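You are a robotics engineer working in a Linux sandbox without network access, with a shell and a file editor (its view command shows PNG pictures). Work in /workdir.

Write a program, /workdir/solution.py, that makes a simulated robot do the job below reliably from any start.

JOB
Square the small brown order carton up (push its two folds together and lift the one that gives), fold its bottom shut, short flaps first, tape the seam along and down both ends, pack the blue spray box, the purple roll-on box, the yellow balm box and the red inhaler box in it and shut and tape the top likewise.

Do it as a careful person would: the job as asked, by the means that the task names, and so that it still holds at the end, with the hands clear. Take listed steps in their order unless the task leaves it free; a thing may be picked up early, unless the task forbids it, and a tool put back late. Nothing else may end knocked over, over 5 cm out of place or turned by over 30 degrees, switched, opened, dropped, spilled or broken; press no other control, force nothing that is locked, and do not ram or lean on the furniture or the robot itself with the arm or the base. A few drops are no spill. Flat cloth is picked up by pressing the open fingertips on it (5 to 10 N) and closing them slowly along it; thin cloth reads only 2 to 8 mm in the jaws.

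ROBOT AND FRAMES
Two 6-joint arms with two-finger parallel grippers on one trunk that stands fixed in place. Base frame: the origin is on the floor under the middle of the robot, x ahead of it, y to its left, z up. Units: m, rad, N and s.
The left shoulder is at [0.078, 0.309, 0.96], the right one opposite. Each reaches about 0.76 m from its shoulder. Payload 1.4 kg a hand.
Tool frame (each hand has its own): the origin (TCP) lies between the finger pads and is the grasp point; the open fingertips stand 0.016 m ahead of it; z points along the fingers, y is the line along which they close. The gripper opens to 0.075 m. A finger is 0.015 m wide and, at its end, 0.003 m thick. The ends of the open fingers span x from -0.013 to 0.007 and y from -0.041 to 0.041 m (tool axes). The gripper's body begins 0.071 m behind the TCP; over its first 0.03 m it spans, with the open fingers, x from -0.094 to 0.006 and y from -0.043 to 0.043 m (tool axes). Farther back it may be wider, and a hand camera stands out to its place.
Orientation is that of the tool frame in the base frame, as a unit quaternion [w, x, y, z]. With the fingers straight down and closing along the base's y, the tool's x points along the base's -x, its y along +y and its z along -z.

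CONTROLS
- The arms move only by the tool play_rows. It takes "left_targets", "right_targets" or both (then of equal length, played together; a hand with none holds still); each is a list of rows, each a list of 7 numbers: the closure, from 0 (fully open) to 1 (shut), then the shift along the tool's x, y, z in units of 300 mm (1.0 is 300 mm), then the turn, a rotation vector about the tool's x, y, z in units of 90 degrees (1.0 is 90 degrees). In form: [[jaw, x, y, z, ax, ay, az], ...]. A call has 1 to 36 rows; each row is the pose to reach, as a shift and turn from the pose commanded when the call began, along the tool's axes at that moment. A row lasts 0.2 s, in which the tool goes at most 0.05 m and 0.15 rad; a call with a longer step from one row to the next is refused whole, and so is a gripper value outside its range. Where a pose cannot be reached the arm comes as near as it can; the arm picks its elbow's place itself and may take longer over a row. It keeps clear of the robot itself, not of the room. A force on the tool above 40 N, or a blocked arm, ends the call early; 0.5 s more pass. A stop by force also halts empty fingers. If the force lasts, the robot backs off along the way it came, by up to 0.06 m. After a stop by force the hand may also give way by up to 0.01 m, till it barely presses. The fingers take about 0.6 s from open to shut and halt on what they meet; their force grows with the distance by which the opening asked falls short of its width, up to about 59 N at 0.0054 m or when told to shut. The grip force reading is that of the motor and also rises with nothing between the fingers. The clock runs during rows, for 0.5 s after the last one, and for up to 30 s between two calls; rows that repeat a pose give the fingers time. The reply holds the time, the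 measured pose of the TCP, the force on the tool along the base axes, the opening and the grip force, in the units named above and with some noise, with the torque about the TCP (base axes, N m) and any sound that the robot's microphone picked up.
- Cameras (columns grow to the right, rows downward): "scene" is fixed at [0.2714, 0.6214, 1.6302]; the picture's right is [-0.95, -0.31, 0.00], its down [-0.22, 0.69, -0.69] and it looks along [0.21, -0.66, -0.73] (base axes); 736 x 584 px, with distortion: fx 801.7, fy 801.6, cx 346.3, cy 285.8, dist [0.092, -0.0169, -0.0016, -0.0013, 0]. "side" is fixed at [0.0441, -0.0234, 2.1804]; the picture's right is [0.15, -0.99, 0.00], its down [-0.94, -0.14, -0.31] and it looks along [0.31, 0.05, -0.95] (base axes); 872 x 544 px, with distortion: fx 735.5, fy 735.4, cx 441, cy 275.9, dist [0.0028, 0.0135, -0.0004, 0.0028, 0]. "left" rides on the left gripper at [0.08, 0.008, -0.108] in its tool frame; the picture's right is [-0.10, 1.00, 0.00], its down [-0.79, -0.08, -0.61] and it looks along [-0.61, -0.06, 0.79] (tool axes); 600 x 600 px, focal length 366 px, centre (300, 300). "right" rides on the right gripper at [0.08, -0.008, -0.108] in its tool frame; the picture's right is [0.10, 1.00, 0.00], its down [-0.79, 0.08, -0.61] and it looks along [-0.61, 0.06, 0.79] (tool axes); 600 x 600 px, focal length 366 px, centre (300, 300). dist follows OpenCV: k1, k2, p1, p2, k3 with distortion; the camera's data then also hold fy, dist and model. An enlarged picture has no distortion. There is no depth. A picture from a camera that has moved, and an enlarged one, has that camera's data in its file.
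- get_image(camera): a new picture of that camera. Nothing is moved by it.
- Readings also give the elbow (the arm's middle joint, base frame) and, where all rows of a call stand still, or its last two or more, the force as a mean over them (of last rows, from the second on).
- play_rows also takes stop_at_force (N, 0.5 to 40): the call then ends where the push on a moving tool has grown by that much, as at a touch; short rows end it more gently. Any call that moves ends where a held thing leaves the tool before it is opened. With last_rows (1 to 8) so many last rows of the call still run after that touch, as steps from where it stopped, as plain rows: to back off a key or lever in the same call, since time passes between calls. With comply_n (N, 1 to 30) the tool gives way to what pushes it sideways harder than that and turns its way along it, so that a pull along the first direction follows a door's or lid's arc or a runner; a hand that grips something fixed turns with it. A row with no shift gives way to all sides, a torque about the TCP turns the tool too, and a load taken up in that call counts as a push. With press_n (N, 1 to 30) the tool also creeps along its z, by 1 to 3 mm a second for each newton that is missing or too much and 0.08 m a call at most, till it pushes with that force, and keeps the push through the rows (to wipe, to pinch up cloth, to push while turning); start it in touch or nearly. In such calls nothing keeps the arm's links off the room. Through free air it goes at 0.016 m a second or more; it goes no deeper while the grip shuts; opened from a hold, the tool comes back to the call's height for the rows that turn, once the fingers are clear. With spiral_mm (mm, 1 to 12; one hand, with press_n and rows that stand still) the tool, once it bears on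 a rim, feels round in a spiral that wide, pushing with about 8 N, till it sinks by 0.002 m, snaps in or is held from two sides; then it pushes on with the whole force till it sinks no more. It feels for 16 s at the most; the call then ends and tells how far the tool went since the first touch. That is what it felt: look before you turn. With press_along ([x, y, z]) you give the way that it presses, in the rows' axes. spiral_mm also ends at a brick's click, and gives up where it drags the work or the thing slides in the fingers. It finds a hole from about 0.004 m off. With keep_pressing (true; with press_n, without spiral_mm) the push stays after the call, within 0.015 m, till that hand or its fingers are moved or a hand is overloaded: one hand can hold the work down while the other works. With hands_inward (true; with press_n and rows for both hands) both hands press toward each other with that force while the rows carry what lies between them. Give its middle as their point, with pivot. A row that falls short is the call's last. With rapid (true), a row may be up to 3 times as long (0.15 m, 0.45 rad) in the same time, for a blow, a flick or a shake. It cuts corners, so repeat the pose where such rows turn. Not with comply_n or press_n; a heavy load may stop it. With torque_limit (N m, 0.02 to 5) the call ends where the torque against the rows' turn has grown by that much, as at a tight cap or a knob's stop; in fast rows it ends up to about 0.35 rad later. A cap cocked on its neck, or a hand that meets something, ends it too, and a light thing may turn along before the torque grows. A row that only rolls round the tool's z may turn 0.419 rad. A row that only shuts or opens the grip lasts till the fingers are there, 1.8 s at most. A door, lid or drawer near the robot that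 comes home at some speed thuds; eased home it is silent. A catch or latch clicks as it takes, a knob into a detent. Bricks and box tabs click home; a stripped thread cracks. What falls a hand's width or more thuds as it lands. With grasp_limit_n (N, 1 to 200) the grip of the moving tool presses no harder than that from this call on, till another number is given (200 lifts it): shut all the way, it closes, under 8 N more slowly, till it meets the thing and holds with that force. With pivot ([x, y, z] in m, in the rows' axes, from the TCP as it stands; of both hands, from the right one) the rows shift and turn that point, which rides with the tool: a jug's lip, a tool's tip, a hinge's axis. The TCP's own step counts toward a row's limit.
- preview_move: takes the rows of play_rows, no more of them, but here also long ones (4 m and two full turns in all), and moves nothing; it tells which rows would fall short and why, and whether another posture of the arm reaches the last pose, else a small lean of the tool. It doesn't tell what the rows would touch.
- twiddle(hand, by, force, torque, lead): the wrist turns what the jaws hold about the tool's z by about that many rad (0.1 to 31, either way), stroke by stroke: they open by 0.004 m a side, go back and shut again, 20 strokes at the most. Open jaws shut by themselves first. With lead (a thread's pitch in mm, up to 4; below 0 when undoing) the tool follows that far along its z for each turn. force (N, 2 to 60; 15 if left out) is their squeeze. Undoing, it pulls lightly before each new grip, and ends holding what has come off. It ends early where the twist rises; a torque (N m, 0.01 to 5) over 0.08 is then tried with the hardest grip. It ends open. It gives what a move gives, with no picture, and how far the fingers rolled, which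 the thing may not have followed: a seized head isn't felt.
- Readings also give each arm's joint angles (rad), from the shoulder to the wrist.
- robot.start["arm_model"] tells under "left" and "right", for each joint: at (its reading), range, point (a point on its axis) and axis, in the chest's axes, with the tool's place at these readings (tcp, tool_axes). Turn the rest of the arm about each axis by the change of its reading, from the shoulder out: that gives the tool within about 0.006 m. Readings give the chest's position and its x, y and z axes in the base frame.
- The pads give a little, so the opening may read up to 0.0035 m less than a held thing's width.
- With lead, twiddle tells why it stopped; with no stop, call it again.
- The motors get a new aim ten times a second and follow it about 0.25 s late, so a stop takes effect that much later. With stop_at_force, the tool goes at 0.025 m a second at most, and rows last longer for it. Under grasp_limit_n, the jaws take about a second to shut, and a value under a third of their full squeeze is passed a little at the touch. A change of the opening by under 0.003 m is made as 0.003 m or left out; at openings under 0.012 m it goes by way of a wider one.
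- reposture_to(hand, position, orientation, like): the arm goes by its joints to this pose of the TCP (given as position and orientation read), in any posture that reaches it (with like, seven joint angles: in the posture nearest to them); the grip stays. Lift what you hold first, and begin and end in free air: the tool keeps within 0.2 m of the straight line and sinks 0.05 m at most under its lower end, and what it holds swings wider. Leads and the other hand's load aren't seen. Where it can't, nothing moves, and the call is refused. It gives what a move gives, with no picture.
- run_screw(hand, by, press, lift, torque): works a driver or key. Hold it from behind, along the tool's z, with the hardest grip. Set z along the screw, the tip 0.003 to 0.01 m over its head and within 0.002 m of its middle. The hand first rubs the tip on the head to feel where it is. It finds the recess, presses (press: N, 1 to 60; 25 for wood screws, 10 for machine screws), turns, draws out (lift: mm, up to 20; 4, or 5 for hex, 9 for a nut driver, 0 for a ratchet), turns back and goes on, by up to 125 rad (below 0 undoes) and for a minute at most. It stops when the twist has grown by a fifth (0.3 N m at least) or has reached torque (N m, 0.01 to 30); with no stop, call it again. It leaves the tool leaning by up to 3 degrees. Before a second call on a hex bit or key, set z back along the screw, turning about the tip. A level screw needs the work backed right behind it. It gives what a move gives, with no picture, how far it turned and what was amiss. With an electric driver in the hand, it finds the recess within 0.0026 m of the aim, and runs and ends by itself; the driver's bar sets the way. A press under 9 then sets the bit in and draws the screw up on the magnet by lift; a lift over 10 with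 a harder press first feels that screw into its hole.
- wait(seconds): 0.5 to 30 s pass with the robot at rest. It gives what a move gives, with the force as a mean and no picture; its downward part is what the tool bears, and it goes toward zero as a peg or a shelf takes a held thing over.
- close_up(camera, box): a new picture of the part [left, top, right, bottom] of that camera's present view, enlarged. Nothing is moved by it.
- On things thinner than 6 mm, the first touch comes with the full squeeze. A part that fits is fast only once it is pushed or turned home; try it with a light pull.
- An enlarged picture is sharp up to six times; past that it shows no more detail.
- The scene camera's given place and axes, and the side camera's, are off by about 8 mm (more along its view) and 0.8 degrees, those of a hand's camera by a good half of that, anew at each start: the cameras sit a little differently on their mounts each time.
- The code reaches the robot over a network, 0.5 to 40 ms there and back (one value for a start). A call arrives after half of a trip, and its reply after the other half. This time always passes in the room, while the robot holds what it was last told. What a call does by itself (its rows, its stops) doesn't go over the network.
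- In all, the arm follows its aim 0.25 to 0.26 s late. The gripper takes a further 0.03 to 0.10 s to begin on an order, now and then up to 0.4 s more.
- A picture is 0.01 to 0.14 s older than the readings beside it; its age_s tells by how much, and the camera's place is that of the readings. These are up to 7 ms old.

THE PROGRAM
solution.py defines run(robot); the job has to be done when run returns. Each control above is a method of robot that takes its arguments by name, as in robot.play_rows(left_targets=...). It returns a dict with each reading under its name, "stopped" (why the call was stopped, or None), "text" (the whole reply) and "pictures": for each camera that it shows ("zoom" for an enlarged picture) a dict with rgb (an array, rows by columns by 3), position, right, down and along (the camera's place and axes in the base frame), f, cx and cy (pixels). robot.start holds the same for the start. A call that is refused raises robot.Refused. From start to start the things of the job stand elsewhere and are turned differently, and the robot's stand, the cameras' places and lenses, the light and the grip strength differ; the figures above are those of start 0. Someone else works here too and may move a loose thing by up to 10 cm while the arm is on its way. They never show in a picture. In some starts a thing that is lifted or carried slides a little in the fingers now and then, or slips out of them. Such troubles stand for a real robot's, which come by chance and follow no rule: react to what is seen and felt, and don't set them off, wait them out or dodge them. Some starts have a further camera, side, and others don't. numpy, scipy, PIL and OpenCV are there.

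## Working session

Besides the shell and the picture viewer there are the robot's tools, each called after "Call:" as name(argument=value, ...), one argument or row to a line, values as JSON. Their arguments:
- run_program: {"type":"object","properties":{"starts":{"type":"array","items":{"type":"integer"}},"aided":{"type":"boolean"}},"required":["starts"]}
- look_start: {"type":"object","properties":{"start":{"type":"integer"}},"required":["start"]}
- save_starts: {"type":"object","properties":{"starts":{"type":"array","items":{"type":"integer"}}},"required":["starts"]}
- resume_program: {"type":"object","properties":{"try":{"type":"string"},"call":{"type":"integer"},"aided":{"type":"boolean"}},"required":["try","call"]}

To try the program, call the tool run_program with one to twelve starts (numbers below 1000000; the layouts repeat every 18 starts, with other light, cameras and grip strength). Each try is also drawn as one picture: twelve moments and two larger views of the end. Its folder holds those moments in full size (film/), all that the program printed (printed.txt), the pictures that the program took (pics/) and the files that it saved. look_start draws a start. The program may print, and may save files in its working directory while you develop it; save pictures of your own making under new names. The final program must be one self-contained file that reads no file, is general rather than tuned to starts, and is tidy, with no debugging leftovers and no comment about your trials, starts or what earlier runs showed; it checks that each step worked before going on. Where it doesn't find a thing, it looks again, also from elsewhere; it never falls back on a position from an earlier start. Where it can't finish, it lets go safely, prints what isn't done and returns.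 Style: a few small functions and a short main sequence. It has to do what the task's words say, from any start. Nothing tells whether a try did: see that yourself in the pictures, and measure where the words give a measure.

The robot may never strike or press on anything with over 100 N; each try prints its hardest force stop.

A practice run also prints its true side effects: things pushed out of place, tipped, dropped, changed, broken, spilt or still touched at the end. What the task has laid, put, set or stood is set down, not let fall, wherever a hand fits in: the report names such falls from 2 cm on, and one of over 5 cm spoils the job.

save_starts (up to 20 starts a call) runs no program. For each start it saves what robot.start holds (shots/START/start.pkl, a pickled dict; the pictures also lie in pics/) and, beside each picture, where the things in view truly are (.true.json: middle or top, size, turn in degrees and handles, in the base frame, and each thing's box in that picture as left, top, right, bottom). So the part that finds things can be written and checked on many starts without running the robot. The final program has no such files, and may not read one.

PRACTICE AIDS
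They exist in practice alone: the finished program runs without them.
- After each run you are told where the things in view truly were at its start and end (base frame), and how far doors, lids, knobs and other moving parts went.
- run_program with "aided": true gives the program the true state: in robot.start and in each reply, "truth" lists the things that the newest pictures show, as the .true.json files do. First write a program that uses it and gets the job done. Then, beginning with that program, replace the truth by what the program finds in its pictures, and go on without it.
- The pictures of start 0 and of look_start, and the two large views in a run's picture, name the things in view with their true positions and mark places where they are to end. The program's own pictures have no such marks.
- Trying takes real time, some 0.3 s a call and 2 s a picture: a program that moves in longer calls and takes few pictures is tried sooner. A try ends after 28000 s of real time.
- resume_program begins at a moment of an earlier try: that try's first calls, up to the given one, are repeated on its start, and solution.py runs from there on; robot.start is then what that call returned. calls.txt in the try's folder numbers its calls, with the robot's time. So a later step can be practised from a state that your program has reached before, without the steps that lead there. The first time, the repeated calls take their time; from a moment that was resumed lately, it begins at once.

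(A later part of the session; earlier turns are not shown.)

```bash
cd /workdir && cat src/p7_close.py
```

```text
# ---------------------------------------------------------------------------- the standing carton
# Its frame has x along the seam, toward the left hand, and y toward the right shoulder.

FAR, LEFT_END, NEAR, RIGHT_END = range(4)
TOP = (LONG_WALL + CARD) / 2
LEGS = LONG_WALL / 2 + FLAP
CREASE = 0.2    # the torque that bends a flap


def stand_height(bot):
    return TOP if bot.upright else LEGS


def standing_pose(bot, spot=None):
    return on_table(bot.places['carton'] if spot is None else spot, stand_height(bot))


def standing_carton(bot, x):
    """The shape for a spot, the angle between the walls, those of the upper flaps, and maybe how it and its legs lean."""
    K, (lean, far, near) = standing_pose(bot, x[:3]), x[8:] if len(x) > 8 and not bot.upright else (0, 0, 0)
    return carton_shape(turned(K, K[:3, 0], lean, at(K, TOP * Z)), x[3], x[4:8], np.array([far, 0, near, 0]) + 90 * bot.upright)


def put_standing_carton(bot, spot=None, flaps=None):
    bot.places['carton'], bot.lying = bot.places['carton'] if spot is None else spot, False
    bot.flaps = bot.flaps if flaps is None else np.array(flaps, float)
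    bot.obstacles['carton'] = standing_carton(bot, np.r_[bot.places['carton'], bot.fold, bot.flaps])


def fit_carton(bot, spot, flaps, views, reach, loose):
    spread = np.r_[reach, reach, 400 * reach, 4, [loose] * 4, 1.5, 2, 2]
    return Fit(bot, lambda x: standing_carton(bot, x), np.r_[spot, bot.fold, flaps, 0, 0, 0], spread, views, CARD_AND_TAPE,
               reach, others_than(bot, 'carton', *bot.packed))


def accept_carton(bot, fit):
    if fit.quality > 0.55 and fit.support > 80 and (fit.doubt[:3] < [0.002, 0.002, 1]).all():
        bot.fold = fit.x[3]
        put_standing_carton(bot, fit.x[:3], fit.x[4:8])
        fit.teach()
        return True


def standing_fits(bot, views):
    """Fits of the standing carton, begun with the ways in which folded flaps spring back."""
    spot, size = bot.places['carton'], (LONG, WIDE, stand_height(bot) + TOP + 0.03)
    found = locate(views, CARD_AND_TAPE, size, Map(spot[:2], (0.25, 0.25)), np.arange(38, 218, 6))[1]
    for start in [found] + [spot] * (not bot.lying):
        for flaps in ((0, 0, 0, 0), (0, 45, 0, 45), (45, 87, 0, 87), (55, 87, 55, 87), (90, 90, 90, 90)):
            yield fit_carton(bot, start, flaps, views, 0.03, 15)


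def find_carton(bot):
    """Looks for the carton afresh: it may have been moved, have sprung open or lie on its side."""
    for slopes in ((35, 60), (50, 85), (25, 50)):
        views = carton_views(bot, slopes)
        fits = [(fit, accept_lying_carton) for fit in lying_fits(bot, views)] if not bot.packed else []
        fits += [(fit, accept_carton) for fit in standing_fits(bot, views)] if bot.fold > 70 else []
        fit, accept = max(fits, key=lambda found: found[0].support * found[0].quality)
        if accept(bot, fit):
            return
    raise Trouble('the carton is not clearly seen')


def track_carton(bot, *arms, loose=10):
    """Looks at the standing carton; loose tells how far its flaps may be from where they should."""
    views = [bot.look(arm) for arm in arms] + bot.look_fixed(at(standing_pose(bot), 0.03 * Z), 0.25)
    check(accept_carton(bot, fit_carton(bot, bot.places['carton'], bot.flaps, views, 0.015, loose)), 'the carton is not as it should be')


def approach(bot, stations):
    """Brings hands to poses in the carton's frame, with given openings, and looks at it from there."""
    for _ in range(3):
        start = bot.places['carton']
        for arm, (T, opening) in sorted(stations.items(), key=lambda station: -station[0].side):
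            arm.travel(standing_pose(bot) @ T, opening)
        track_carton(bot, *stations)
        if near_spot(bot.places['carton'], start, 0.012, 5):
            return standing_pose(bot)
    raise Trouble('the carton keeps moving')


def flap_frame(bot, k, angle):
    """At the middle of an upper flap's hinge: x along it, y toward its free edge, z outward."""
    return carton_shape(np.eye(4), bot.fold, [angle] * 4)[0][3 * k + 1] @ pose(-FLAP / 2 * Y)


def pinch(bot, k, x, r, pitch, angle=0):
    """A hand's hold on a long flap that is folded by angle."""
    unfolded = flap_frame(bot, k, 0)
    return flap_frame(bot, k, angle) @ inverse(unfolded) @ pose(unfolded[:3, 3] * [0, 1, 1] + [x, 0, r], facing(180, pitch))


def holds_card(arm):
    return 0.001 < arm.reading('opening') < 0.008


def work_spot(bot, aside=0):
    """The one place where both hands can do all their work on the carton, or one to the left of it."""
    return free_spot_near(bot, [0.415 - 0.4 * aside, aside - 0.17, 131], 0.1, 0.017, (LONG + 0.01, WIDE + 0.01), (0.27, 0.05))


def flap_hold(bot, K, carried, tilts):
    """The best way to pinch the far flap of the carton at K and to take it through the poses carried.

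    The tool may begin tilted about the hinge's direction; the carton then follows that tilt first.
    """
    choices = list(itertools.product((0.01, 0.04, -0.02), (52, 65, 40, 30), tilts))
    options = []
    for x, pitch, tilt in choices:
        hold = pinch(bot, FAR, x, FLAP - min(0.071 * way(pitch)[1] - 0.018, 0.038), pitch, bot.flaps[FAR])
        inside = turned(K @ hold, K[:3, 0], tilt, at(K @ hold, 0 * Z))
        tilted = turned(K, K[:3, 0], tilt, at(K, [0, WIDE / 2 + CARD, -stand_height(bot)]))
        options.append([backed(inside, 0.075), inside] + [T @ hold for T in [tilted] + carried] + [backed(carried[-1] @ hold, 0.075)])
    costs = [0.05 * abs(x - 0.01) + 5e-5 * abs(pitch - 52) + 2e-4 * tilt for x, pitch, tilt in choices]
    return bot.left.choose(options, costs, ignore=('carton',), opening=0.04)


def carry_by_flap(bot, path):
    left, (outside, inside, tilted, *carried, away) = bot.left, path
    left.travel(outside, 0.04)
    left.settle()
    left.move(inside, step=0.01)
    left.move(tilted, step=0.012, opening=0)
    left.set_jaws(0, grasp_limit_n=40)
    check(holds_card(left), 'the flap was not gripped')
    left.move(*carried[:-1], step=0.012, angle=4)
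    left.settle(rounds=1)
    left.move(carried[-1], step=0.003)
    held = holds_card(left)
    left.set_jaws(0.04)
    left.move(away, step=0.012)
    check(held, 'the carton slipped out of the fingers')


def stand_up(bot):
    """Stands the lying carton on its far end: at first on its top flaps, later on its taped bottom."""
    if not bot.lying:
        return
    goal = pack_spot(bot) if bot.upright else work_spot(bot)

    def plan():
        start = bot.places['carton'] + [0, 0, 180]
        spots = np.linspace(start, np.r_[goal[:2], start[2] + wrap(goal[2] - start[2])], 3)
        rolled = [on_table(spot, stand_height(bot) * way(roll)[1] + (WIDE / 2 + CARD) * way(roll)[0] + lift) @ pose(0, turn(X, roll - 90))
                  for spot, roll, lift in zip(spots[[0, 0, 1, 2, 2, 2]], (0, 40, 70, 90, 90, 90), (0, 0.035, 0.03, 0.03, 0.012, 0))]
        return flap_hold(bot, rolled[0], rolled[1:], (4, 8, 12, 18, 26))

    start = bot.places['carton']
    hover(bot.left, plan()[0], 0.04, 0.03)
    track_lying_carton(bot, bot.left)
    check(near_spot(bot.places['carton'], start, 0.012, 5), 'the carton has moved')
    carry_by_flap(bot, plan())
    put_standing_carton(bot, goal)
    track_carton(bot, bot.left)


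def drag_carton(bot, goal):
    """Brings the standing carton to a spot by its far flap."""
    def plan():
        spots = stroke(bot.places['carton'], goal)[0]
        return flap_hold(bot, standing_pose(bot), [standing_pose(bot, spots[1])] * 2, (0,))

    for _ in range(3):
        if near_spot(bot.places['carton'], goal, 0.012, 3.5):
            return
        rest(bot.right)
        approach(bot, {bot.left: (inverse(standing_pose(bot)) @ plan()[0], 0.04)})
        carry_by_flap(bot, plan())
        put_standing_carton(bot, goal)
        track_carton(bot, bot.left)
    check(near_spot(bot.places['carton'], goal, 0.02, 6), 'the carton does not follow the hand')


def shove_carton(bot, goal):
    """Both hands slide the carton by its ends, if need be and if they can; folded flaps are no handle."""
    shape = carton_shape(np.eye(4), bot.fold, bot.flaps, [90 * bot.upright] * 4)
    frames = [standing_pose(bot, spot) for spot in np.linspace(*stroke(bot.places['carton'], goal)[0], 3)]
    clamp = Clamp(bot, 'carton', shape, (LONG / 2 + CARD, 0.056, 0.027), frames, (0, 0, 0), 0.025, OPEN)
    if clamp.score > 0 and not near_spot(bot.places['carton'], goal, 0.022, 5):
        clamp.hover()
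        clamp.play(3.9, 0)
        put_standing_carton(bot, goal)
        track_carton(bot, *bot.arms, loose=4)


def true_up(bot):
    """Shears the standing carton by its long flaps till it is square, or the short flaps would jam."""
    left, right = bot.arms
    for overshoot in (2, 4, 7, 11, None):
        if bot.seams or abs(bot.fold - 90) < 2.5:
            return
        check(overshoot, 'the standing carton does not stay square')
        holds = {left: pinch(bot, FAR, 0.04, 0.06, 45, bot.flaps[FAR]), right: pinch(bot, NEAR, -0.05, 0.06, 62, bot.flaps[NEAR])}
        K = approach(bot, {arm: (backed(T, 0.055), 0.04) for arm, T in holds.items()})
        bot.move({arm: [K @ T] for arm, T in holds.items()}, step=0.01)
        bot.settle(left, right)
        bot.move({left: [], right: []}, opening=0)
        wanted = 90 + (overshoot if bot.fold < 90 else -1)
        right.move_by(K[:3, :3] @ (way(wanted) - way(bot.fold)) * WIDE, step=0.004)
        bot.settle(left, right, ignore=(Z, K[:3, 1]), rounds=2)
        bot.move({left: [], right: []}, opening=0.04)
        bot.move({arm: [backed(arm.goal, 0.055)] for arm in bot.arms}, step=0.012)
        bot.fold = 90
        track_carton(bot, left, right)


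# ---------------------------------------------------------------------------- folding the flaps

def against_flap(bot, k, angle, r, aside, R, tip=TIP):
    """The tool with tip on a flap's outer face, r from the hinge; the push that folds the flap; tip."""
    F = flap_frame(bot, k, angle)
    return tip_at(at(F, [0, r, CARD / 2]) + aside, R, tip), -CREASE / r * F[:3, 2], tip


def push_flaps(bot, K, steps, share=1, **how):
    """Takes hands to poses, with pushes, that are given in the carton's frame K."""
    bot.move({arm: [K @ T] for arm, (T, _, _) in steps.items()}, **how,
             pushes={arm: (share * K[:3, :3] @ force, tip) for arm, (_, force, tip) in steps.items()})


def fold_short_flaps(bot):
    """Folds both short flaps at once, lest the carton slide; the open right fingers then hold both down."""
    left, right = bot.arms

    def by_left(angle):
        r, pitch = (np.interp(angle, (0, 42, 97), values) for values in ((0.064, 0.054, 0.038), (10, 25, 25)))
        return against_flap(bot, LEFT_END, angle, r, 0.022 * Y, facing(180, pitch))

    def by_right(angle):
        r, pitch = (np.interp(angle, (0, 42, 95), values) for values in ((0.066, 0.058, 0.0625), (62, 70, 76)))
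        return against_flap(bot, RIGHT_END, angle, r, 0.034 * Y, facing(-90, pitch), TIP - OPEN / 2 * Y)

    start = np.clip(min(bot.flaps[[LEFT_END, RIGHT_END]]), 0, 30)
    ready = {left: shifted(by_left(start)[0], 0.015 * X), right: shifted(by_right(start)[0], -0.015 * X)}
    K = approach(bot, {left: (shifted(ready[left], [0.03, 0, 0.03]), 0.05), right: (shifted(ready[right], 0.04 * Z), OPEN)})
    bot.move({arm: [K @ T] for arm, T in ready.items()}, step=0.012)
    bot.settle(left, right)
    push_flaps(bot, K, {left: by_left(start), right: by_right(start)}, 0, step=0.005)
    for angle in [angle for angle in (10, 25, 42) if angle > start]:
        push_flaps(bot, K, {left: by_left(angle), right: by_right(angle)}, step=0.005)
    for angle in (70, 97):
        push_flaps(bot, K, {left: by_left(angle)}, step=0.006)
    for angle in (60, 78, 95):
        push_flaps(bot, K, {right: by_right(angle)}, step=0.006)
    left.press(0 * Z, K @ shifted(by_left(97)[0], [0.03, 0, 0.035]), K @ shifted(by_left(97)[0], [0.09, 0, 0.06]), step=0.012)
    right.press(-2 * CREASE / 0.0625 * Z)
    right.settle(rounds=2)
    bot.flaps[[LEFT_END, RIGHT_END]] = 95
    put_standing_carton(bot)


def end_pinch(bot, k, angle):
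    """A hold on a long flap's end; a shallower one if the other long flap has sprung into the way."""
    if k == FAR and bot.flaps[NEAR] > 20:
        return pinch(bot, k, 0.097, 0.057, 20, angle)
    return pinch(bot, k, 0.089, 0.057, 28 if bot.upright else 20, angle)


def roll_long_flap(bot, k, end):
    """The left fingers pinch a long flap at its end and roll it most of the way shut."""
    left = bot.left
    opening = np.interp(bot.flaps[k], (30, 60), (0.04, 0.024))
    K = approach(bot, {left: (backed(end_pinch(bot, k, bot.flaps[k]), 0.055), opening)})
    start = bot.flaps[k]
    left.move(K @ backed(end_pinch(bot, k, start), 0.04))
    left.settle()
    left.move(K @ end_pinch(bot, k, start), step=0.008)
    left.set_jaws(0, grasp_limit_n=40)
    check(holds_card(left), 'a long flap was not gripped')
    left.press(-3 * Z)
    left.move(*[K @ end_pinch(bot, k, angle) for angle in np.linspace(start, end, 6)[1:]], step=0.006, angle=3.5)
    bot.flaps[k] = end
    put_standing_carton(bot)
    return K


def slip_off(bot, K, k, angle):
    T = K @ end_pinch(bot, k, angle)
    bot.left.press(0 * Z, T, step=0.01)
    bot.left.set_jaws(0.016)
    bot.left.move(T, backed(shifted(T, 0.02 * K[:3, 0]), 0.03), step=0.01)


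def press_far_flap(bot):
    """The right fingers leave the short flaps, once the far one holds them, and press that flat.

    They come down steeply so as not to slip, and then lean away to make room for the left arm.
    """
    right, rolled, handed = bot.right, bot.flaps[FAR] < 65, 68 if bot.upright else 73

    def on_flap(angle, R=facing(-90, 76)):
        return against_flap(bot, FAR, angle, 0.044, -0.055 * X, R)

    K = roll_long_flap(bot, FAR, handed) if rolled else standing_pose(bot)
    above = right.raised(K @ on_flap(bot.flaps[FAR])[0], 0.035)
    if right.busy:
        right.press(0 * Z, right.raised(right.goal, 0.05), step=0.012)
        right.move(above, step=0.012, opening=0)
    else:
        right.travel(above, 0)
    right.settle()
    push_flaps(bot, K, {right: on_flap(bot.flaps[FAR])}, 1.2, step=0.005)
    if rolled:
        slip_off(bot, K, FAR, handed)
    push_flaps(bot, K, {right: on_flap(90)}, 3, step=0.005)
    right.move(K @ on_flap(90, facing(-64, 60, -18))[0], angle=4)
    bot.flaps[FAR] = 90
    put_standing_carton(bot)


def press_near_flap(bot):
    """One left finger folds the near flap flat, and the other one lands on the far flap."""
    left = bot.left

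    def fork(angle):
        return against_flap(bot, NEAR, angle, 0.057, 0.066 * X, facing(195, np.interp(angle, (35, 90), (35, 50))), TIP - 0.02 * Y)

    ready = shifted(fork(35)[0], [0, 0.015, 0.015])
    if bot.flaps[NEAR] < 33:
        K = roll_long_flap(bot, NEAR, 68)
        bot.wait(5)
        slip_off(bot, K, NEAR, 42)
        left.move(K @ shifted(ready, [0.05, 0, 0.03]), K @ ready, step=0.015, opening=0.04)
    else:
        K = approach(bot, {left: (ready, 0.04)})
    left.settle()
    for angle, share in ((50, 1), (70, 1.4), (90, 2.3)):
        push_flaps(bot, K, {left: fork(angle)}, share, step=0.006)
        left.settle(ignore=[(K @ flap_frame(bot, NEAR, angle))[:3, 2]], rounds=2, tolerance=0.006)
    left.press(-12 * Z)
    check(np.abs((left.place - left.goal)[:3, 3] @ K[:3, 1:3]).max() < 0.013, 'the long flaps are not both held down')
    bot.right.press(0 * Z, shifted(bot.right.goal, 0.06 * Z), step=0.012)
    bot.flaps[NEAR] = 90
    put_standing_carton(bot)


def fold_flaps(bot):
    """Shuts the upper end, short flaps first; the left hand keeps holding it."""
    (drag_carton if bot.flaps[FAR] < 15 else shove_carton)(bot, work_spot(bot))
    if bot.flaps[[LEFT_END, RIGHT_END]].min() < 75:
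        true_up(bot)
        fold_short_flaps(bot)
    press_far_flap(bot)
    press_near_flap(bot)
```

```bash
cd /workdir && grep -n "!!" -B3 -A6 runs/120_start7/log.txt | cut -c1-260 | head -60; sed -n '545,566p' runs/120_start7/calls.txt | cut -c1-260; echo; sed -n '1082,1097p' runs/120_start7/calls.txt | cut -c1-260
```

```text
34-  523 gun at [ 0.381 -0.536 45.559] err [-68.  35.  36.] (0.81, 195, 0.5, 0.6, 0.1) (0.81, 195, 0.5, 0.6, 0.1)
35-  537 carton [  0.422  -0.155 131.642] fold 88 [89. 90. 89. 88.] err [ 89. 151.  44.]  0  q 0.74 [59, 91, 65]
36-  541 gauge [ 1. -0. -0.] [ 0.5  0.5 -1.2]  roller true[-458.  124. -245.] own[-155.    9.   17.] g11
37:!! call 562 shut_and_tape:2387 tape_near_half:2330 roll_on_seam:2297
38-Trouble: the roller is not on the seam
39-   NOTE 564 ['heard: snap, rip, snap']
40-  579 gun at [ 0.383 -0.538 45.498] err [-66.  33.  35.] (0.77, 213, 0.5, 0.6, 0.1) (0.77, 213, 0.5, 0.6, 0.1)
41-  590 found carton [  0.417  -0.119 137.98 ]  fold 88 [86. 87. 90. 87.] T [0.335, -0.231, 0.742] yaw -92.0 tilt 0 
42-  592 gun at [ 0.383 -0.538 45.582] err [-66.  33.  36.] (0.8, 179, 0.6, 0.7, 0.1) (0.8, 179, 0.6, 0.7, 0.1)
43-  616 carton [  0.419  -0.174 129.705] fold 88 [89. 87. 88. 87.] err [ 87. 132.  42.]  0  q 0.89 [124, 99, 138, 140]
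--
77-  1048 carton [  0.42   -0.164 131.367] fold 92 [-1. 95.  0. 94.] err [ 3. -4. -1.]  90 bbf90 fbf90 lbf90 ltf97 lw88 rbf90 rtf97 rw88 q 0.98 [98, 93, 97]
78-  1071 carton [  0.419  -0.166 132.996] fold 92 [90. 95. -1. 95.] err [ 3. -4. -0.]  90 bbf90 fbf90 ftf90 lbf90 ltf90 lw88 rbf90 rtf90 rw88 q 0.91 [75, 79, 100]
79-   NOTE 1092 ['stopped in row 6 (left hand): the arm was blocked (hand on something outside); the commanded pose is now the measured one']
80:!! call 1094 shut_and_tape:2385 fold_flaps:2157 press_near_flap:2141 push_flaps:2030 send:495 take:505
81-Trouble: a move ended early: stopped in row 6 (left hand): the arm was blocked (hand on something outside); the commanded pose is now the measured one
82-  1114 found carton [  0.419  -0.165 132.936]  fold 92 [52. 87. 48. 86.] T [0.47, -0.107, 0.795] yaw -47.0 tilt 90 btf50
83-  1116 gun at [ 0.387 -0.54  44.496] err [ 0. -5.  0.] (0.75, 189, 0.5, 0.7, 0.1) (0.75, 189, 0.5, 0.7, 0.1)
84-  1120 carton [  0.419  -0.166 133.08 ] fold 92 [52. 87. 49. 86.] err [ 2. -4.  0.]  90 bbf90 btf50 fbf90 ftf53 lbf90 ltf89 lw88 rtf89 rw88 q 0.94 [190, 127, 150]
85-  1140 carton [  0.418  -0.166 133.128] fold 92 [90. 87. 52. 86.] err [ 3. -4.  0.]  90 bbf90 btf52 ftf90 ltf90 lw88 rtf90 rw88 q 0.92 [78, 75, 64]
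86-== state c1150 call 1150 t=1686
545 814.4 s play_rows
546 815.8 s play_rows
547 817.7 s play_rows
548 818.4 s play_rows
549 819.1 s play_rows
550 819.9 s play_rows
551 822.0 s play_rows
552 822.8 s play_rows
553 823.5 s play_rows
554 824.2 s play_rows
555 825.4 s play_rows
556 826.1 s play_rows
557 826.8 s play_rows
558 827.6 s play_rows
559 830.1 s play_rows
560 830.8 s play_rows
561 831.5 s play_rows
562 832.3 s play_rows
563 833.4 s play_rows
564 837.6 s play_rows
565 838.7 s play_rows
566 839.5 s play_rows

1082 1570.7 s play_rows
1083 1572.4 s play_rows
1084 1575.4 s play_rows
1085 1576.1 s play_rows
1086 1578.2 s play_rows
1087 1579.0 s play_rows
1088 1579.9 s play_rows
1089 1581.6 s play_rows
1090 1582.4 s play_rows
1091 1583.1 s play_rows
1092 1585.3 s play_rows
1093 1586.1 s reposture_to
1094 1586.8 s reposture_to
1095 1588.0 s play_rows
1096 1588.7 s play_rows
1097 1589.6 s play_rows
```

```bash
cd /workdir && cat src/p2_arm.py
```

```text
# ---------------------------------------------------------------------------- the arms

JOINT_LOW = np.array([-2.583, -1.536, 0.035, -1.536, 0.035, -2.059])
JOINT_HIGH = np.array([3.019, 2.059, 3.054, 1.536, 3.106, 2.059])
STIFFNESS = np.array([80, 80, 80, 10, 10, 10])
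FRICTION = np.array([0.006, 0.020, 0.017, 0.013, 0.013, 0.013])    # angle by which a joint trails
DROOP = np.array([0, 0.002, 0.004, 0, 0, 0])
BACKLASH = np.radians([0.09, 0.09, 0.03, 0.17, 0.22, 0.25])
JOINT_NOISE = np.radians([0.1, 0.12, 0.12, 0.2, 0.2, 0.2])
CAMERAS = ('left', 'right', 'scene', 'side')
# how far off may be each arm's joints, foot and camera mount, and then each fixed camera
ERROR_SPREAD = np.r_[np.tile([8, 14, 8, 35, 20, 45, 8, 3, 4, 12, 12, 1, 5, 5, 5, 7, 7, 7], 2),
                     np.tile([9, 9, 9, 14, 14, 14], 2)] / 1000
UPPER_ARM, FOREARM, WRIST = 0.264, np.array([0.245, 0, 0.06]), 0.0741
FLANGE_TO_TOOL = pose([0.1662, 0, -0.044], turn(Y, 90))
OPEN = 0.075
TIP = 0.016 * Z
TRUNK = blocks((pose([0.04, 0, 0.821]), (0.26, 0.88, 0.082)), (pose([-0.03, 0, 1.3]), (0.08, 0.08, 1)),
               (pose([0.06, 0.3, 0.92]), (0.11, 0.11, 0.11)),
               (pose([0.06, -0.3, 0.92]), (0.11, 0.11, 0.11)))
LINK_BALLS = (chain([0, 0, 0.12, 0.042], [0, 0, UPPER_ARM, 0.042], 4),
              chain([0.03, 0, 0.05, 0.04], [0.23, 0, 0.06, 0.034], 7),
              np.array([[0, 0, 0, 0.04], [0.05, 0, 0.03, 0.04], [0.074, 0, 0.07, 0.038]]),
              chain([-0.015, 0, 0, 0.038], [0.015, 0, 0, 0.038], 2))


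def hand_balls(opening):
    balls = [chain([-0.044, 0, -0.11, 0.035], [-0.044, 0, -0.14, 0.035], 2),
             chain([0, 0, -0.112, 0.015], [0.06, 0, -0.112, 0.013], 4), [[0.082, 0, -0.112, 0.02]]]
    for side in (-1, 1):
        near, far = side * (opening / 2 + 0.002), side * (opening / 2 + 0.012)
        balls += [chain([0, near, 0.012, 0.005], [-0.006, far, -0.055, 0.013], 6),
                  chain([-0.016, near, -0.003, 0.006], [-0.082, far, -0.06, 0.013], 5),
                  chain([-0.075, side * 0.028, -0.086, 0.021], [-0.012, side * 0.028, -0.086, 0.021], 3)]
    return np.concatenate(balls)


def gap_between_arms(*arms):
    """Given their balls; the robot keeps its links farther apart than its hands."""
    return gap_to_balls(*(balls + np.outer(np.arange(balls.shape[-2]) < 16, [0, 0, 0, 0.015]) for balls in arms))


def tip_at(point, R, offset=TIP):
    """The tool pose that puts the fingertips, or another point of the tool, at point."""
    return pose(point - R @ offset, R)


def backed(T, distance):
    return T @ pose(-distance * Z)


def meeting_point(inward):
    """The point of the shut fingertips that meets a surface, given the way into it in the tool's axes."""
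    return np.array([-0.001, 0, 0.016]) + [0.007, 0.003, 0] * np.clip(5 * inward, -1, 1)


def takes_hold(inward):
    """Whether the fingers' ends meet that surface; their edges and backs would slide on it."""
    roots = np.array([[x, y, -0.05] for x in (0.006, -0.094) for y in (-0.024, 0.024)]) - meeting_point(inward)
    return (roots @ inward).max() < -0.018 and 0.9 * inward[0] + 0.45 * abs(inward[1]) - inward[2] < -0.15


def hinge(axis, angle, offset):
    T = np.zeros(np.shape(angle) + (4, 4))
    i, j = (axis + 1) % 3, (axis + 2) % 3
    T[..., axis, axis] = T[..., 3, 3] = 1
    T[..., i, i] = T[..., j, j] = np.cos(angle)
    T[..., j, i], T[..., i, j] = np.sin(angle), -np.sin(angle)
    T[..., :3, 3] = offset
    return T


class Arm:
    """An arm's geometry, calibration and present orders. Joints and poses are the true ones."""

    def __init__(self, bot, name):
        self.bot, self.name = bot, name
        self.side = 1 if name == 'right' else -1
        self.shoulder = np.array([0.06, -0.3 * self.side, 0.96])
        self.opening, self.cargo, self.offsets = OPEN, np.zeros((0, 4)), np.zeros(6)
        self.weight, self.held = (np.zeros(3), TIP), None
        self.restart()
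        self.lens = inverse(self.command) @ View(bot.readings['pictures'][name]).stated
        self.calibrate(np.zeros(18))

    def calibrate(self, errors):
        """Errors of the six joints, of the arm's foot and of the camera's mount."""
        self.aim, self.offsets = self.aim + errors[:6] - self.offsets, errors[:6]
        self.foot, self.mount = self.fixtures(errors)

    def fixtures(self, errors):
        return nudged(pose(self.shoulder), errors[6:12]) @ pose(-self.shoulder), nudged(self.lens, errors[12:])

    @property
    def stated(self):
        w, x, y, z = self.reading('orientation')
        return pose(self.reading('position'), Rotation.from_quat([x, y, z, w]).as_matrix())

    def restart(self):
        """Takes the place where the arm is as the one it was told."""
        self.lead, self.trim, self.push = np.zeros(6), np.zeros(6), (np.zeros(3), TIP)
        self.command, self.aim = self.stated, self.joints

    def confirm(self):
        """Tells the robot outright to be where it is, since rows only say how to go on from the last one."""
        position, orientation, like = (self.reading(what).tolist() for what in ('position', 'orientation', 'joint angles'))
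        self.command = self.stated
        with contextlib.suppress(self.bot.robot.Refused):
            self.bot.readings = self.bot.robot.reposture_to(hand=self.name, position=position, orientation=orientation, like=like)

    def reading(self, what):
        return np.array(self.bot.readings[self.name + '_' + what])

    @property
    def encoders(self):
        return np.delete(self.reading('joint angles'), 2) - BACKLASH * self.lead / FRICTION

    @property
    def joints(self):
        return self.encoders + self.offsets

    @property
    def place(self):
        return self.tool(self.joints)

    @property
    def other(self):
        return self.bot.left if self.side > 0 else self.bot.right

    @property
    def busy(self):
        return self.push[0].any() or self.weight[0].any()

    @property
    def goal(self):
        return self.tool(self.aim)

    def links(self, q):
        q = np.moveaxis(np.asarray(q), -1, 0)
        upper = hinge(2, self.side * q[0], self.shoulder) @ hinge(1, q[1], 0.02 * X)
        fore = upper @ hinge(1, q[2] - np.pi / 2, UPPER_ARM * Z)
        wrist = fore @ hinge(1, q[3], FOREARM)
        flange = wrist @ hinge(2, self.side * (np.pi / 2 - q[4]), WRIST * X)
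        return upper, fore, wrist, flange, flange @ hinge(0, self.side * q[5], 0) @ FLANGE_TO_TOOL

    def tool(self, q):
        return self.foot @ self.links(q)[-1]

    def solve(self, T):
        """The joints for one pose or many, and how far they are from their limits."""
        F = inverse(self.foot) @ np.asarray(T) @ inverse(FLANGE_TO_TOOL)
        x, y, z = np.moveaxis(F[..., :3, 3] - self.shoulder, -1, 0)
        azimuth = np.arctan2(y, x)
        M = hinge(2, -azimuth, 0) @ F
        pitch, roll = np.arctan2(-M[..., 2, 0], M[..., 0, 0]), np.arctan2(-M[..., 1, 2], M[..., 1, 1])
        out, up = np.hypot(x, y) - 0.02 - WRIST * np.cos(pitch), z + WRIST * np.sin(pitch)
        a, b, span = UPPER_ARM, np.linalg.norm(FOREARM), np.hypot(out, up)
        bend = np.arccos(np.clip((span ** 2 - a * a - b * b) / (2 * a * b), -1, 1))
        lift = np.arctan2(out, up) - np.arctan2(b * np.sin(bend), a + b * np.cos(bend))
        elbow = bend + np.arctan2(FOREARM[2], FOREARM[0])
        q = np.stack([self.side * azimuth, lift, elbow, wrap(pitch - lift - elbow + np.pi / 2, 2 * np.pi),
                      np.pi / 2 - self.side * np.arcsin(np.clip(M[..., 1, 0], -1, 1)), self.side * roll], -1)
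        room = np.minimum(q - self.offsets - JOINT_LOW, JOINT_HIGH - q + self.offsets).min(-1)
        return q, np.minimum(room, (a + b - span - 0.003) * 10)

    def jacobian(self, q):
        T = self.tool(q + np.r_[np.zeros((1, 6)), 1e-5 * np.eye(6)])
        spin = T[1:, :3, :3] @ T[0, :3, :3].T
        return np.c_[T[1:, :3, 3] - T[0, :3, 3], spin[:, [2, 0, 1], [1, 2, 0]]].T / 1e-5

    def balls(self, q, opening=None):
        hand = np.r_[hand_balls(self.opening if opening is None else opening), self.cargo]
        parts = [np.concatenate([local[:, :3] @ F[..., :3, :3].swapaxes(-1, -2) + F[..., None, :3, 3],
                                 np.broadcast_to(local[:, 3:], F.shape[:-2] + (len(local), 1))], -1)
                 for local, F in zip(LINK_BALLS + (hand,), self.foot @ np.array(self.links(q)))]
        return np.concatenate(parts, -2)

    def clearance(self, q, ignore=(), opening=None, alone=False, touch=None):
        """The gap to the nearest thing not named in ignore; the fingers' ends may meet the shape touch."""
        balls = self.balls(q, opening)
        shapes = [shape for name, shape in self.bot.obstacles.items() if name not in ignore]
        gap = gap_to_shape(balls, joined(shapes + [TRUNK]))
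        upper_arm = np.stack([balls[..., 0, :] + k * (balls[..., 1, :] - balls[..., 0, :]) for k in range(-2, 3)], -2)
        gap = np.minimum(gap, gap_to_balls(balls[..., 16:, :], upper_arm) - 0.025)
        if touch is not None:
            gap = np.minimum(gap, gap_to_shape(balls[..., balls.reshape(-1, *balls.shape[-2:])[0, :, 3] > 0.009, :], touch))
        return gap if alone else np.minimum(gap, gap_between_arms(balls, self.other.balls(self.other.joints)))

    def rate(self, options, alone=True, **how):
        """For each series of poses its least gap, or a tenth of its joints' room; 0.02 is plenty."""
        q, room = self.solve(options)
        scores = np.minimum(room.min(1) / 10, 0.02)
        good = np.flatnonzero(scores > 0)
        for part in np.array_split(good, len(good) // 100 + 1) if len(good) else ():
            scores[part] = np.minimum(scores[part], self.clearance(q[part], alone=alone, **how).min(1))
        return scores

    def choose(self, options, costs=0, **how):
        """The series of poses that has enough room and costs least."""
        options = np.array(options)
        scores = self.rate(options, **how)
        best = (np.minimum(scores, 0.012) - costs - (scores < 0)).argmax()
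        check(scores[best] >= 0, 'the %s arm has no room for its work' % self.name)
        return options[best]

    def raised(self, T, height, about=np.zeros(3)):
        """T lifted, and leaned outward about a point of the tool as far as the wrist needs it."""
        T = shifted(T, height * Z)
        axis = np.cross(T[:3, 3] - self.shoulder, Z)
        options = np.array([turned(T, axis, angle, at(T, about)) for angle in range(0, 45, 2)])
        return options[np.minimum(self.solve(options)[1], 0.06).argmax()]

    def order(self, q):
        """The pose to command for the joints q, with friction and loads allowed for."""
        self.lead = np.clip(self.lead + 4 * (q - self.aim), -FRICTION, FRICTION)
        self.aim, R, J = q, self.tool(q)[:3, :3], self.jacobian(q)
        wrench = sum(np.r_[force, np.cross(R @ point, force)] for force, point in (self.weight, self.push))
        strain = self.trim + J.T @ wrench / STIFFNESS
        # an order that lies too far beyond the hand for its force would count as a blocked arm
        strain /= max(1, (np.linalg.norm(J[:3] @ strain) - 0.0033 * np.linalg.norm(wrench[:3])) / 0.052)
        told = q - self.offsets + self.lead * (1 + BACKLASH / FRICTION) - DROOP + strain
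        told[2] = max(told[2], 0.32)
        return self.links(np.clip(told, JOINT_LOW + 0.005, JOINT_HIGH - 0.005))[-1]

    def tethered(self, T):
        """An order drawn in so far that the arm does not count as blocked if it stays where it is."""
        gap = (T - self.stated)[:3, 3]
        return shifted(T, -unit(gap) * max(0, np.linalg.norm(gap) - 0.058 - 0.003 * np.linalg.norm(self.push[0] + self.weight[0])))

    def correct(self, ignore=()):
        """Adds what the arm is short of its goal to its orders, except along the ways that it pushes."""
        J = self.jacobian(self.aim)
        miss = J @ (self.aim - self.joints)
        swing = np.cross(miss[3:], self.goal[:3, :3] @ self.push[1])
        for direction in ignore:
            miss[:3] -= ((miss[:3] + swing) @ direction) * direction
        short = np.linalg.solve(J, miss)
        short[np.abs(short) < 0.002] = 0
        back = short * self.lead < 0
        self.trim += np.where(back, 0.4, 0.8) * short
        self.trim *= min(1, 0.05 / max(np.linalg.norm(J[:3] @ self.trim), 1e-9))
        self.lead = np.where(back, np.sign(short) * FRICTION * 0.8, self.lead)
        return np.linalg.norm(miss[:3] + swing)

    def move(self, *poses, **how):
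        self.bot.move({self: poses}, **how)

    def move_by(self, shift, **how):
        self.move(shifted(self.goal, shift), **how)

    def settle(self, **how):
        self.bot.settle(self, **how)

    def press(self, force, *poses, point=TIP, **how):
        """Builds up a push on point of the tool, while it goes through the poses."""
        self.bot.move({self: poses}, pushes={self: (force, point)}, **how)

    def bear(self, grip, balls, middle, weight):
        """Takes on a load; grip is the tool's pose in the frame in which its balls and middle are given."""
        self.grip, self.cargo = grip, np.c_[at(inverse(grip), balls[:, :3]), balls[:, 3]]
        self.weight = (weight * Z, at(inverse(grip), middle))

    def set_jaws(self, opening, **how):
        self.opening = opening
        self.bot.send({self: [self.command]}, **how)

    def travel(self, T, opening=None):
        """Goes to T by a way round all known things."""
        goal, room = self.solve(T)
        check(room > -0.01, 'the %s arm cannot reach a pose' % self.name)
        if not self.other.busy and gap_between_arms(self.balls(goal, opening), self.other.balls(self.other.joints)) < -0.003:
            rest(self.other)
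        self.opening = self.opening if opening is None else opening
        self.trim, self.push = np.zeros(6), (np.zeros(3), TIP)
        orders = []
        for q in route(self.clearance, self.aim, goal):
            count = int(np.abs(q - self.aim).max() / 0.1) + 1
            orders += [self.order(step) for step in np.linspace(self.aim, q, count + 1)[1:]]
        self.bot.send({self: orders})


def route(clearance, start, goal):
    """Waypoints in joint space from start to goal, by way of up to two random postures."""
    ends = np.array([start, goal])
    tight = clearance(ends) - 0.003

    def free(a, b, margin=0.025, slack=0):
        q = np.linspace(a, b, int(np.abs(b - a).max() / 0.04) + 2)
        needed = (tight + 0.06 * np.maximum(np.abs(q[:, None] - ends).max(-1) - slack, 0)).min(-1)
        return (clearance(q) > np.minimum(needed, margin)).all()

    def length(*path):
        return np.linalg.norm(np.diff([start, *path, goal], axis=0) * [2, 2, 2, 1, 1, 0.5], axis=1).sum()

    if free(start, goal, 0.02, 0.12):
        return [goal]
    random = np.random.default_rng(0)
    for spread in (0.15, 0.25, 0.35, 0.5, 0.5, 0.7):
        vias = start + random.uniform(-0.2, 1.2, (80, 1)).clip(0, 1) * (goal - start)
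        vias = np.clip(vias + random.normal(0, spread, vias.shape), JOINT_LOW + 0.15, JOINT_HIGH - 0.15)
        vias = sorted(vias[(clearance(vias) > 0.025) & (vias[:, 2] > 0.5)], key=length)
        firsts, lasts = [], []
        for q in vias:
            ways = free(start, q), free(q, goal)
            if all(ways):
                return [q, goal]
            firsts += [q] * int(ways[0])
            lasts += [q] * int(ways[1])
        for a, b in sorted(itertools.product(firsts, lasts), key=lambda pair: length(*pair))[:60]:
            if free(a, b):
                return [a, b, goal]
    raise Trouble('there is no free way for an arm')


class Bot:
    """Both arms, the cameras and what is known of the things around."""

    def __init__(self, robot):
        self.robot, self.readings = robot, robot.start
        self.arms = self.left, self.right = Arm(self, 'left'), Arm(self, 'right')
        self.obstacles, self.places = {}, {}
        self.errors, self.root = np.zeros(len(ERROR_SPREAD)), np.diag(ERROR_SPREAD)
        self.fixed = {name: View(picture, name) for name, picture in robot.start['pictures'].items()
                      if name in CAMERAS[2:]}
        self.tints, self.flat = {}, {}
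        self.fold, self.flaps, self.lying, self.upright = 2, np.zeros(4), True, False
        self.seams, self.packed = 0, []

    def send(self, orders, **options):
        """Plays commanded poses, given as equally long lists by arm."""
        paths = {arm: [arm.command] for arm in orders}
        for poses in zip(*orders.values()):
            count = int(max(steps_between(paths[arm][-1], T, 0.048, 8.3) for arm, T in zip(orders, poses))) + 1
            for arm, T in zip(orders, poses):
                paths[arm] += line(paths[arm][-1], T, count)
        for first in range(1, len(next(iter(paths.values()))), 36):
            rows = {}
            for arm, path in paths.items():
                local = inverse(arm.command) @ np.array(path[first:first + 36])
                rows[arm.name + '_targets'] = [
                    [1 - arm.opening / OPEN] + (T[:3, 3] / 0.3).tolist()
                    + (rotation_vector(T) / (np.pi / 2)).tolist() for T in local]
            reply = self.robot.play_rows(**rows, **options)
            for arm, path in paths.items():
                arm.command = path[first:first + 36][-1]
            self.take(reply, len(path) - 1)

    def take(self, reply, rows=1):
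        """Notes a reply. A single row that fell short does no harm; any other early end is trouble."""
        self.readings = reply
        short = [arm for arm in self.arms if arm.name + ' hand out of reach' in reply['text']]
        if reply['stopped'] or (short and rows > 1):
            for arm in self.arms:
                arm.restart()
                arm.confirm()
            raise Trouble('a move ended early: %s' % (reply['stopped'] or 'out of reach'))
        for arm in short:
            arm.confirm()

    def wait(self, seconds):
        self.take(self.robot.wait(seconds=seconds))

    def move(self, paths, step=0.025, angle=6, pushes=None, opening=None):
        """Moves hands together in straight lines through their poses; pushes grow on the way."""
        legs = max(1, *map(len, paths.values()))
        stops = {arm: ([arm.goal, *poses] + [(arm.goal, *poses)[-1]] * legs)[:legs + 1]
                 for arm, poses in paths.items()}
        counts = [int(max(steps_between(T[k], T[k + 1], step, angle) for T in stops.values())) + (3 if pushes else 1)
                  for k in range(legs)]
        plans = {arm: arm.solve(sum((line(T[k], T[k + 1], counts[k]) for k in range(legs)), []))
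                 for arm, T in stops.items()}
        for arm, (_, room) in plans.items():
            check(room.min() > -0.04, 'the %s arm cannot follow a path' % arm.name)
        orders = {arm: [] for arm in plans}
        for arm, (joints, _) in plans.items():
            force, point = (pushes or {}).get(arm, arm.push)
            arm.opening = arm.opening if opening is None else opening
            for q, present in zip(joints, np.linspace(arm.push[0], force, len(joints) + 1)[1:]):
                arm.push = (present, point)
                orders[arm].append(arm.order(q))
        self.send(orders)

    def settle(self, *arms, ignore=(), rounds=3, tolerance=0.0015):
        for _ in range(rounds):
            before = [(arm.lead, arm.trim.copy()) for arm in arms]
            if max([arm.correct(ignore) for arm in arms]) < tolerance:
                for arm, (lead, trim) in zip(arms, before):
                    arm.lead, arm.trim = lead, trim
                return
            self.send({arm: [arm.tethered(arm.order(arm.aim))] for arm in arms})

    def eye(self, view, errors):
        """Where the camera of a view was, given the errors of arms and cameras."""
        k = CAMERAS.index(view.camera)
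        if view.camera in self.fixed:
            whole = self.fixed[view.camera].stated
            return nudged(whole, errors[24 + 6 * k:][:6]) @ inverse(whole) @ view.stated
        arm, own = self.arms[k], errors[18 * k:][:18]
        foot, mount = arm.fixtures(own)
        return foot @ arm.links(view.encoders + own[:6])[-1] @ mount

    def learn(self, shift, covariance):
        """Improves the calibration; both are given in units of its present doubt."""
        self.errors = self.errors + self.root @ shift
        self.root = self.root @ np.linalg.cholesky(covariance)
        for k, arm in enumerate(self.arms):
            arm.calibrate(self.errors[18 * k:][:18])
        for view in self.fixed.values():
            view.place = self.eye(view, self.errors)

    def view(self, picture, camera):
        view, k = View(picture, camera, self.tints.get(camera, 1)), CAMERAS.index(camera)
        view.encoders = self.arms[k].encoders if k < 2 else None
        view.place = self.eye(view, self.errors)
        view.rates = np.column_stack([difference(view.place, self.eye(view, self.errors + step)) / 1e-5
                                      for step in 1e-5 * np.eye(len(self.errors))])
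        shake = view.rates[:, 18 * k:][:, :6] * JOINT_NOISE if k < 2 else np.zeros((6, 6))
        view.noise = np.linalg.cholesky(shake @ shake.T + 0.0004 ** 2 * np.eye(6))
        balls = np.concatenate([arm.balls(arm.joints)[:-len(arm.cargo) or None] for arm in self.arms])
        view.blockers = np.c_[at(inverse(view.place), balls[:, :3]), balls[:, 3]]
        return view

    def look(self, arm):
        return self.view(self.robot.get_image(camera=arm.name)['pictures'][arm.name], arm.name)

    def look_fixed(self, target=None, radius=0.2):
        """Views of the fixed cameras, enlarged around target if there is one."""
        views = []
        for name, whole in self.fixed.items():
            if target is None:
                picture = self.robot.get_image(camera=name)['pictures'][name]
            else:
                size = np.array(whole.rgb.shape[1::-1])
                reach = radius * whole.focus[0] / np.linalg.norm(whole.place[:3, 3] - target)
                half = size / 2 * np.clip(2 * reach / size[1], 1 / 6, 0.99)
                middle = np.clip(whole.project(target), half, size - half)
                box = np.r_[middle - half, middle + half].astype(int).tolist()
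                picture = self.robot.close_up(camera=name, box=box)['pictures']['zoom']
            views.append(self.view(picture, name))
        return views
```

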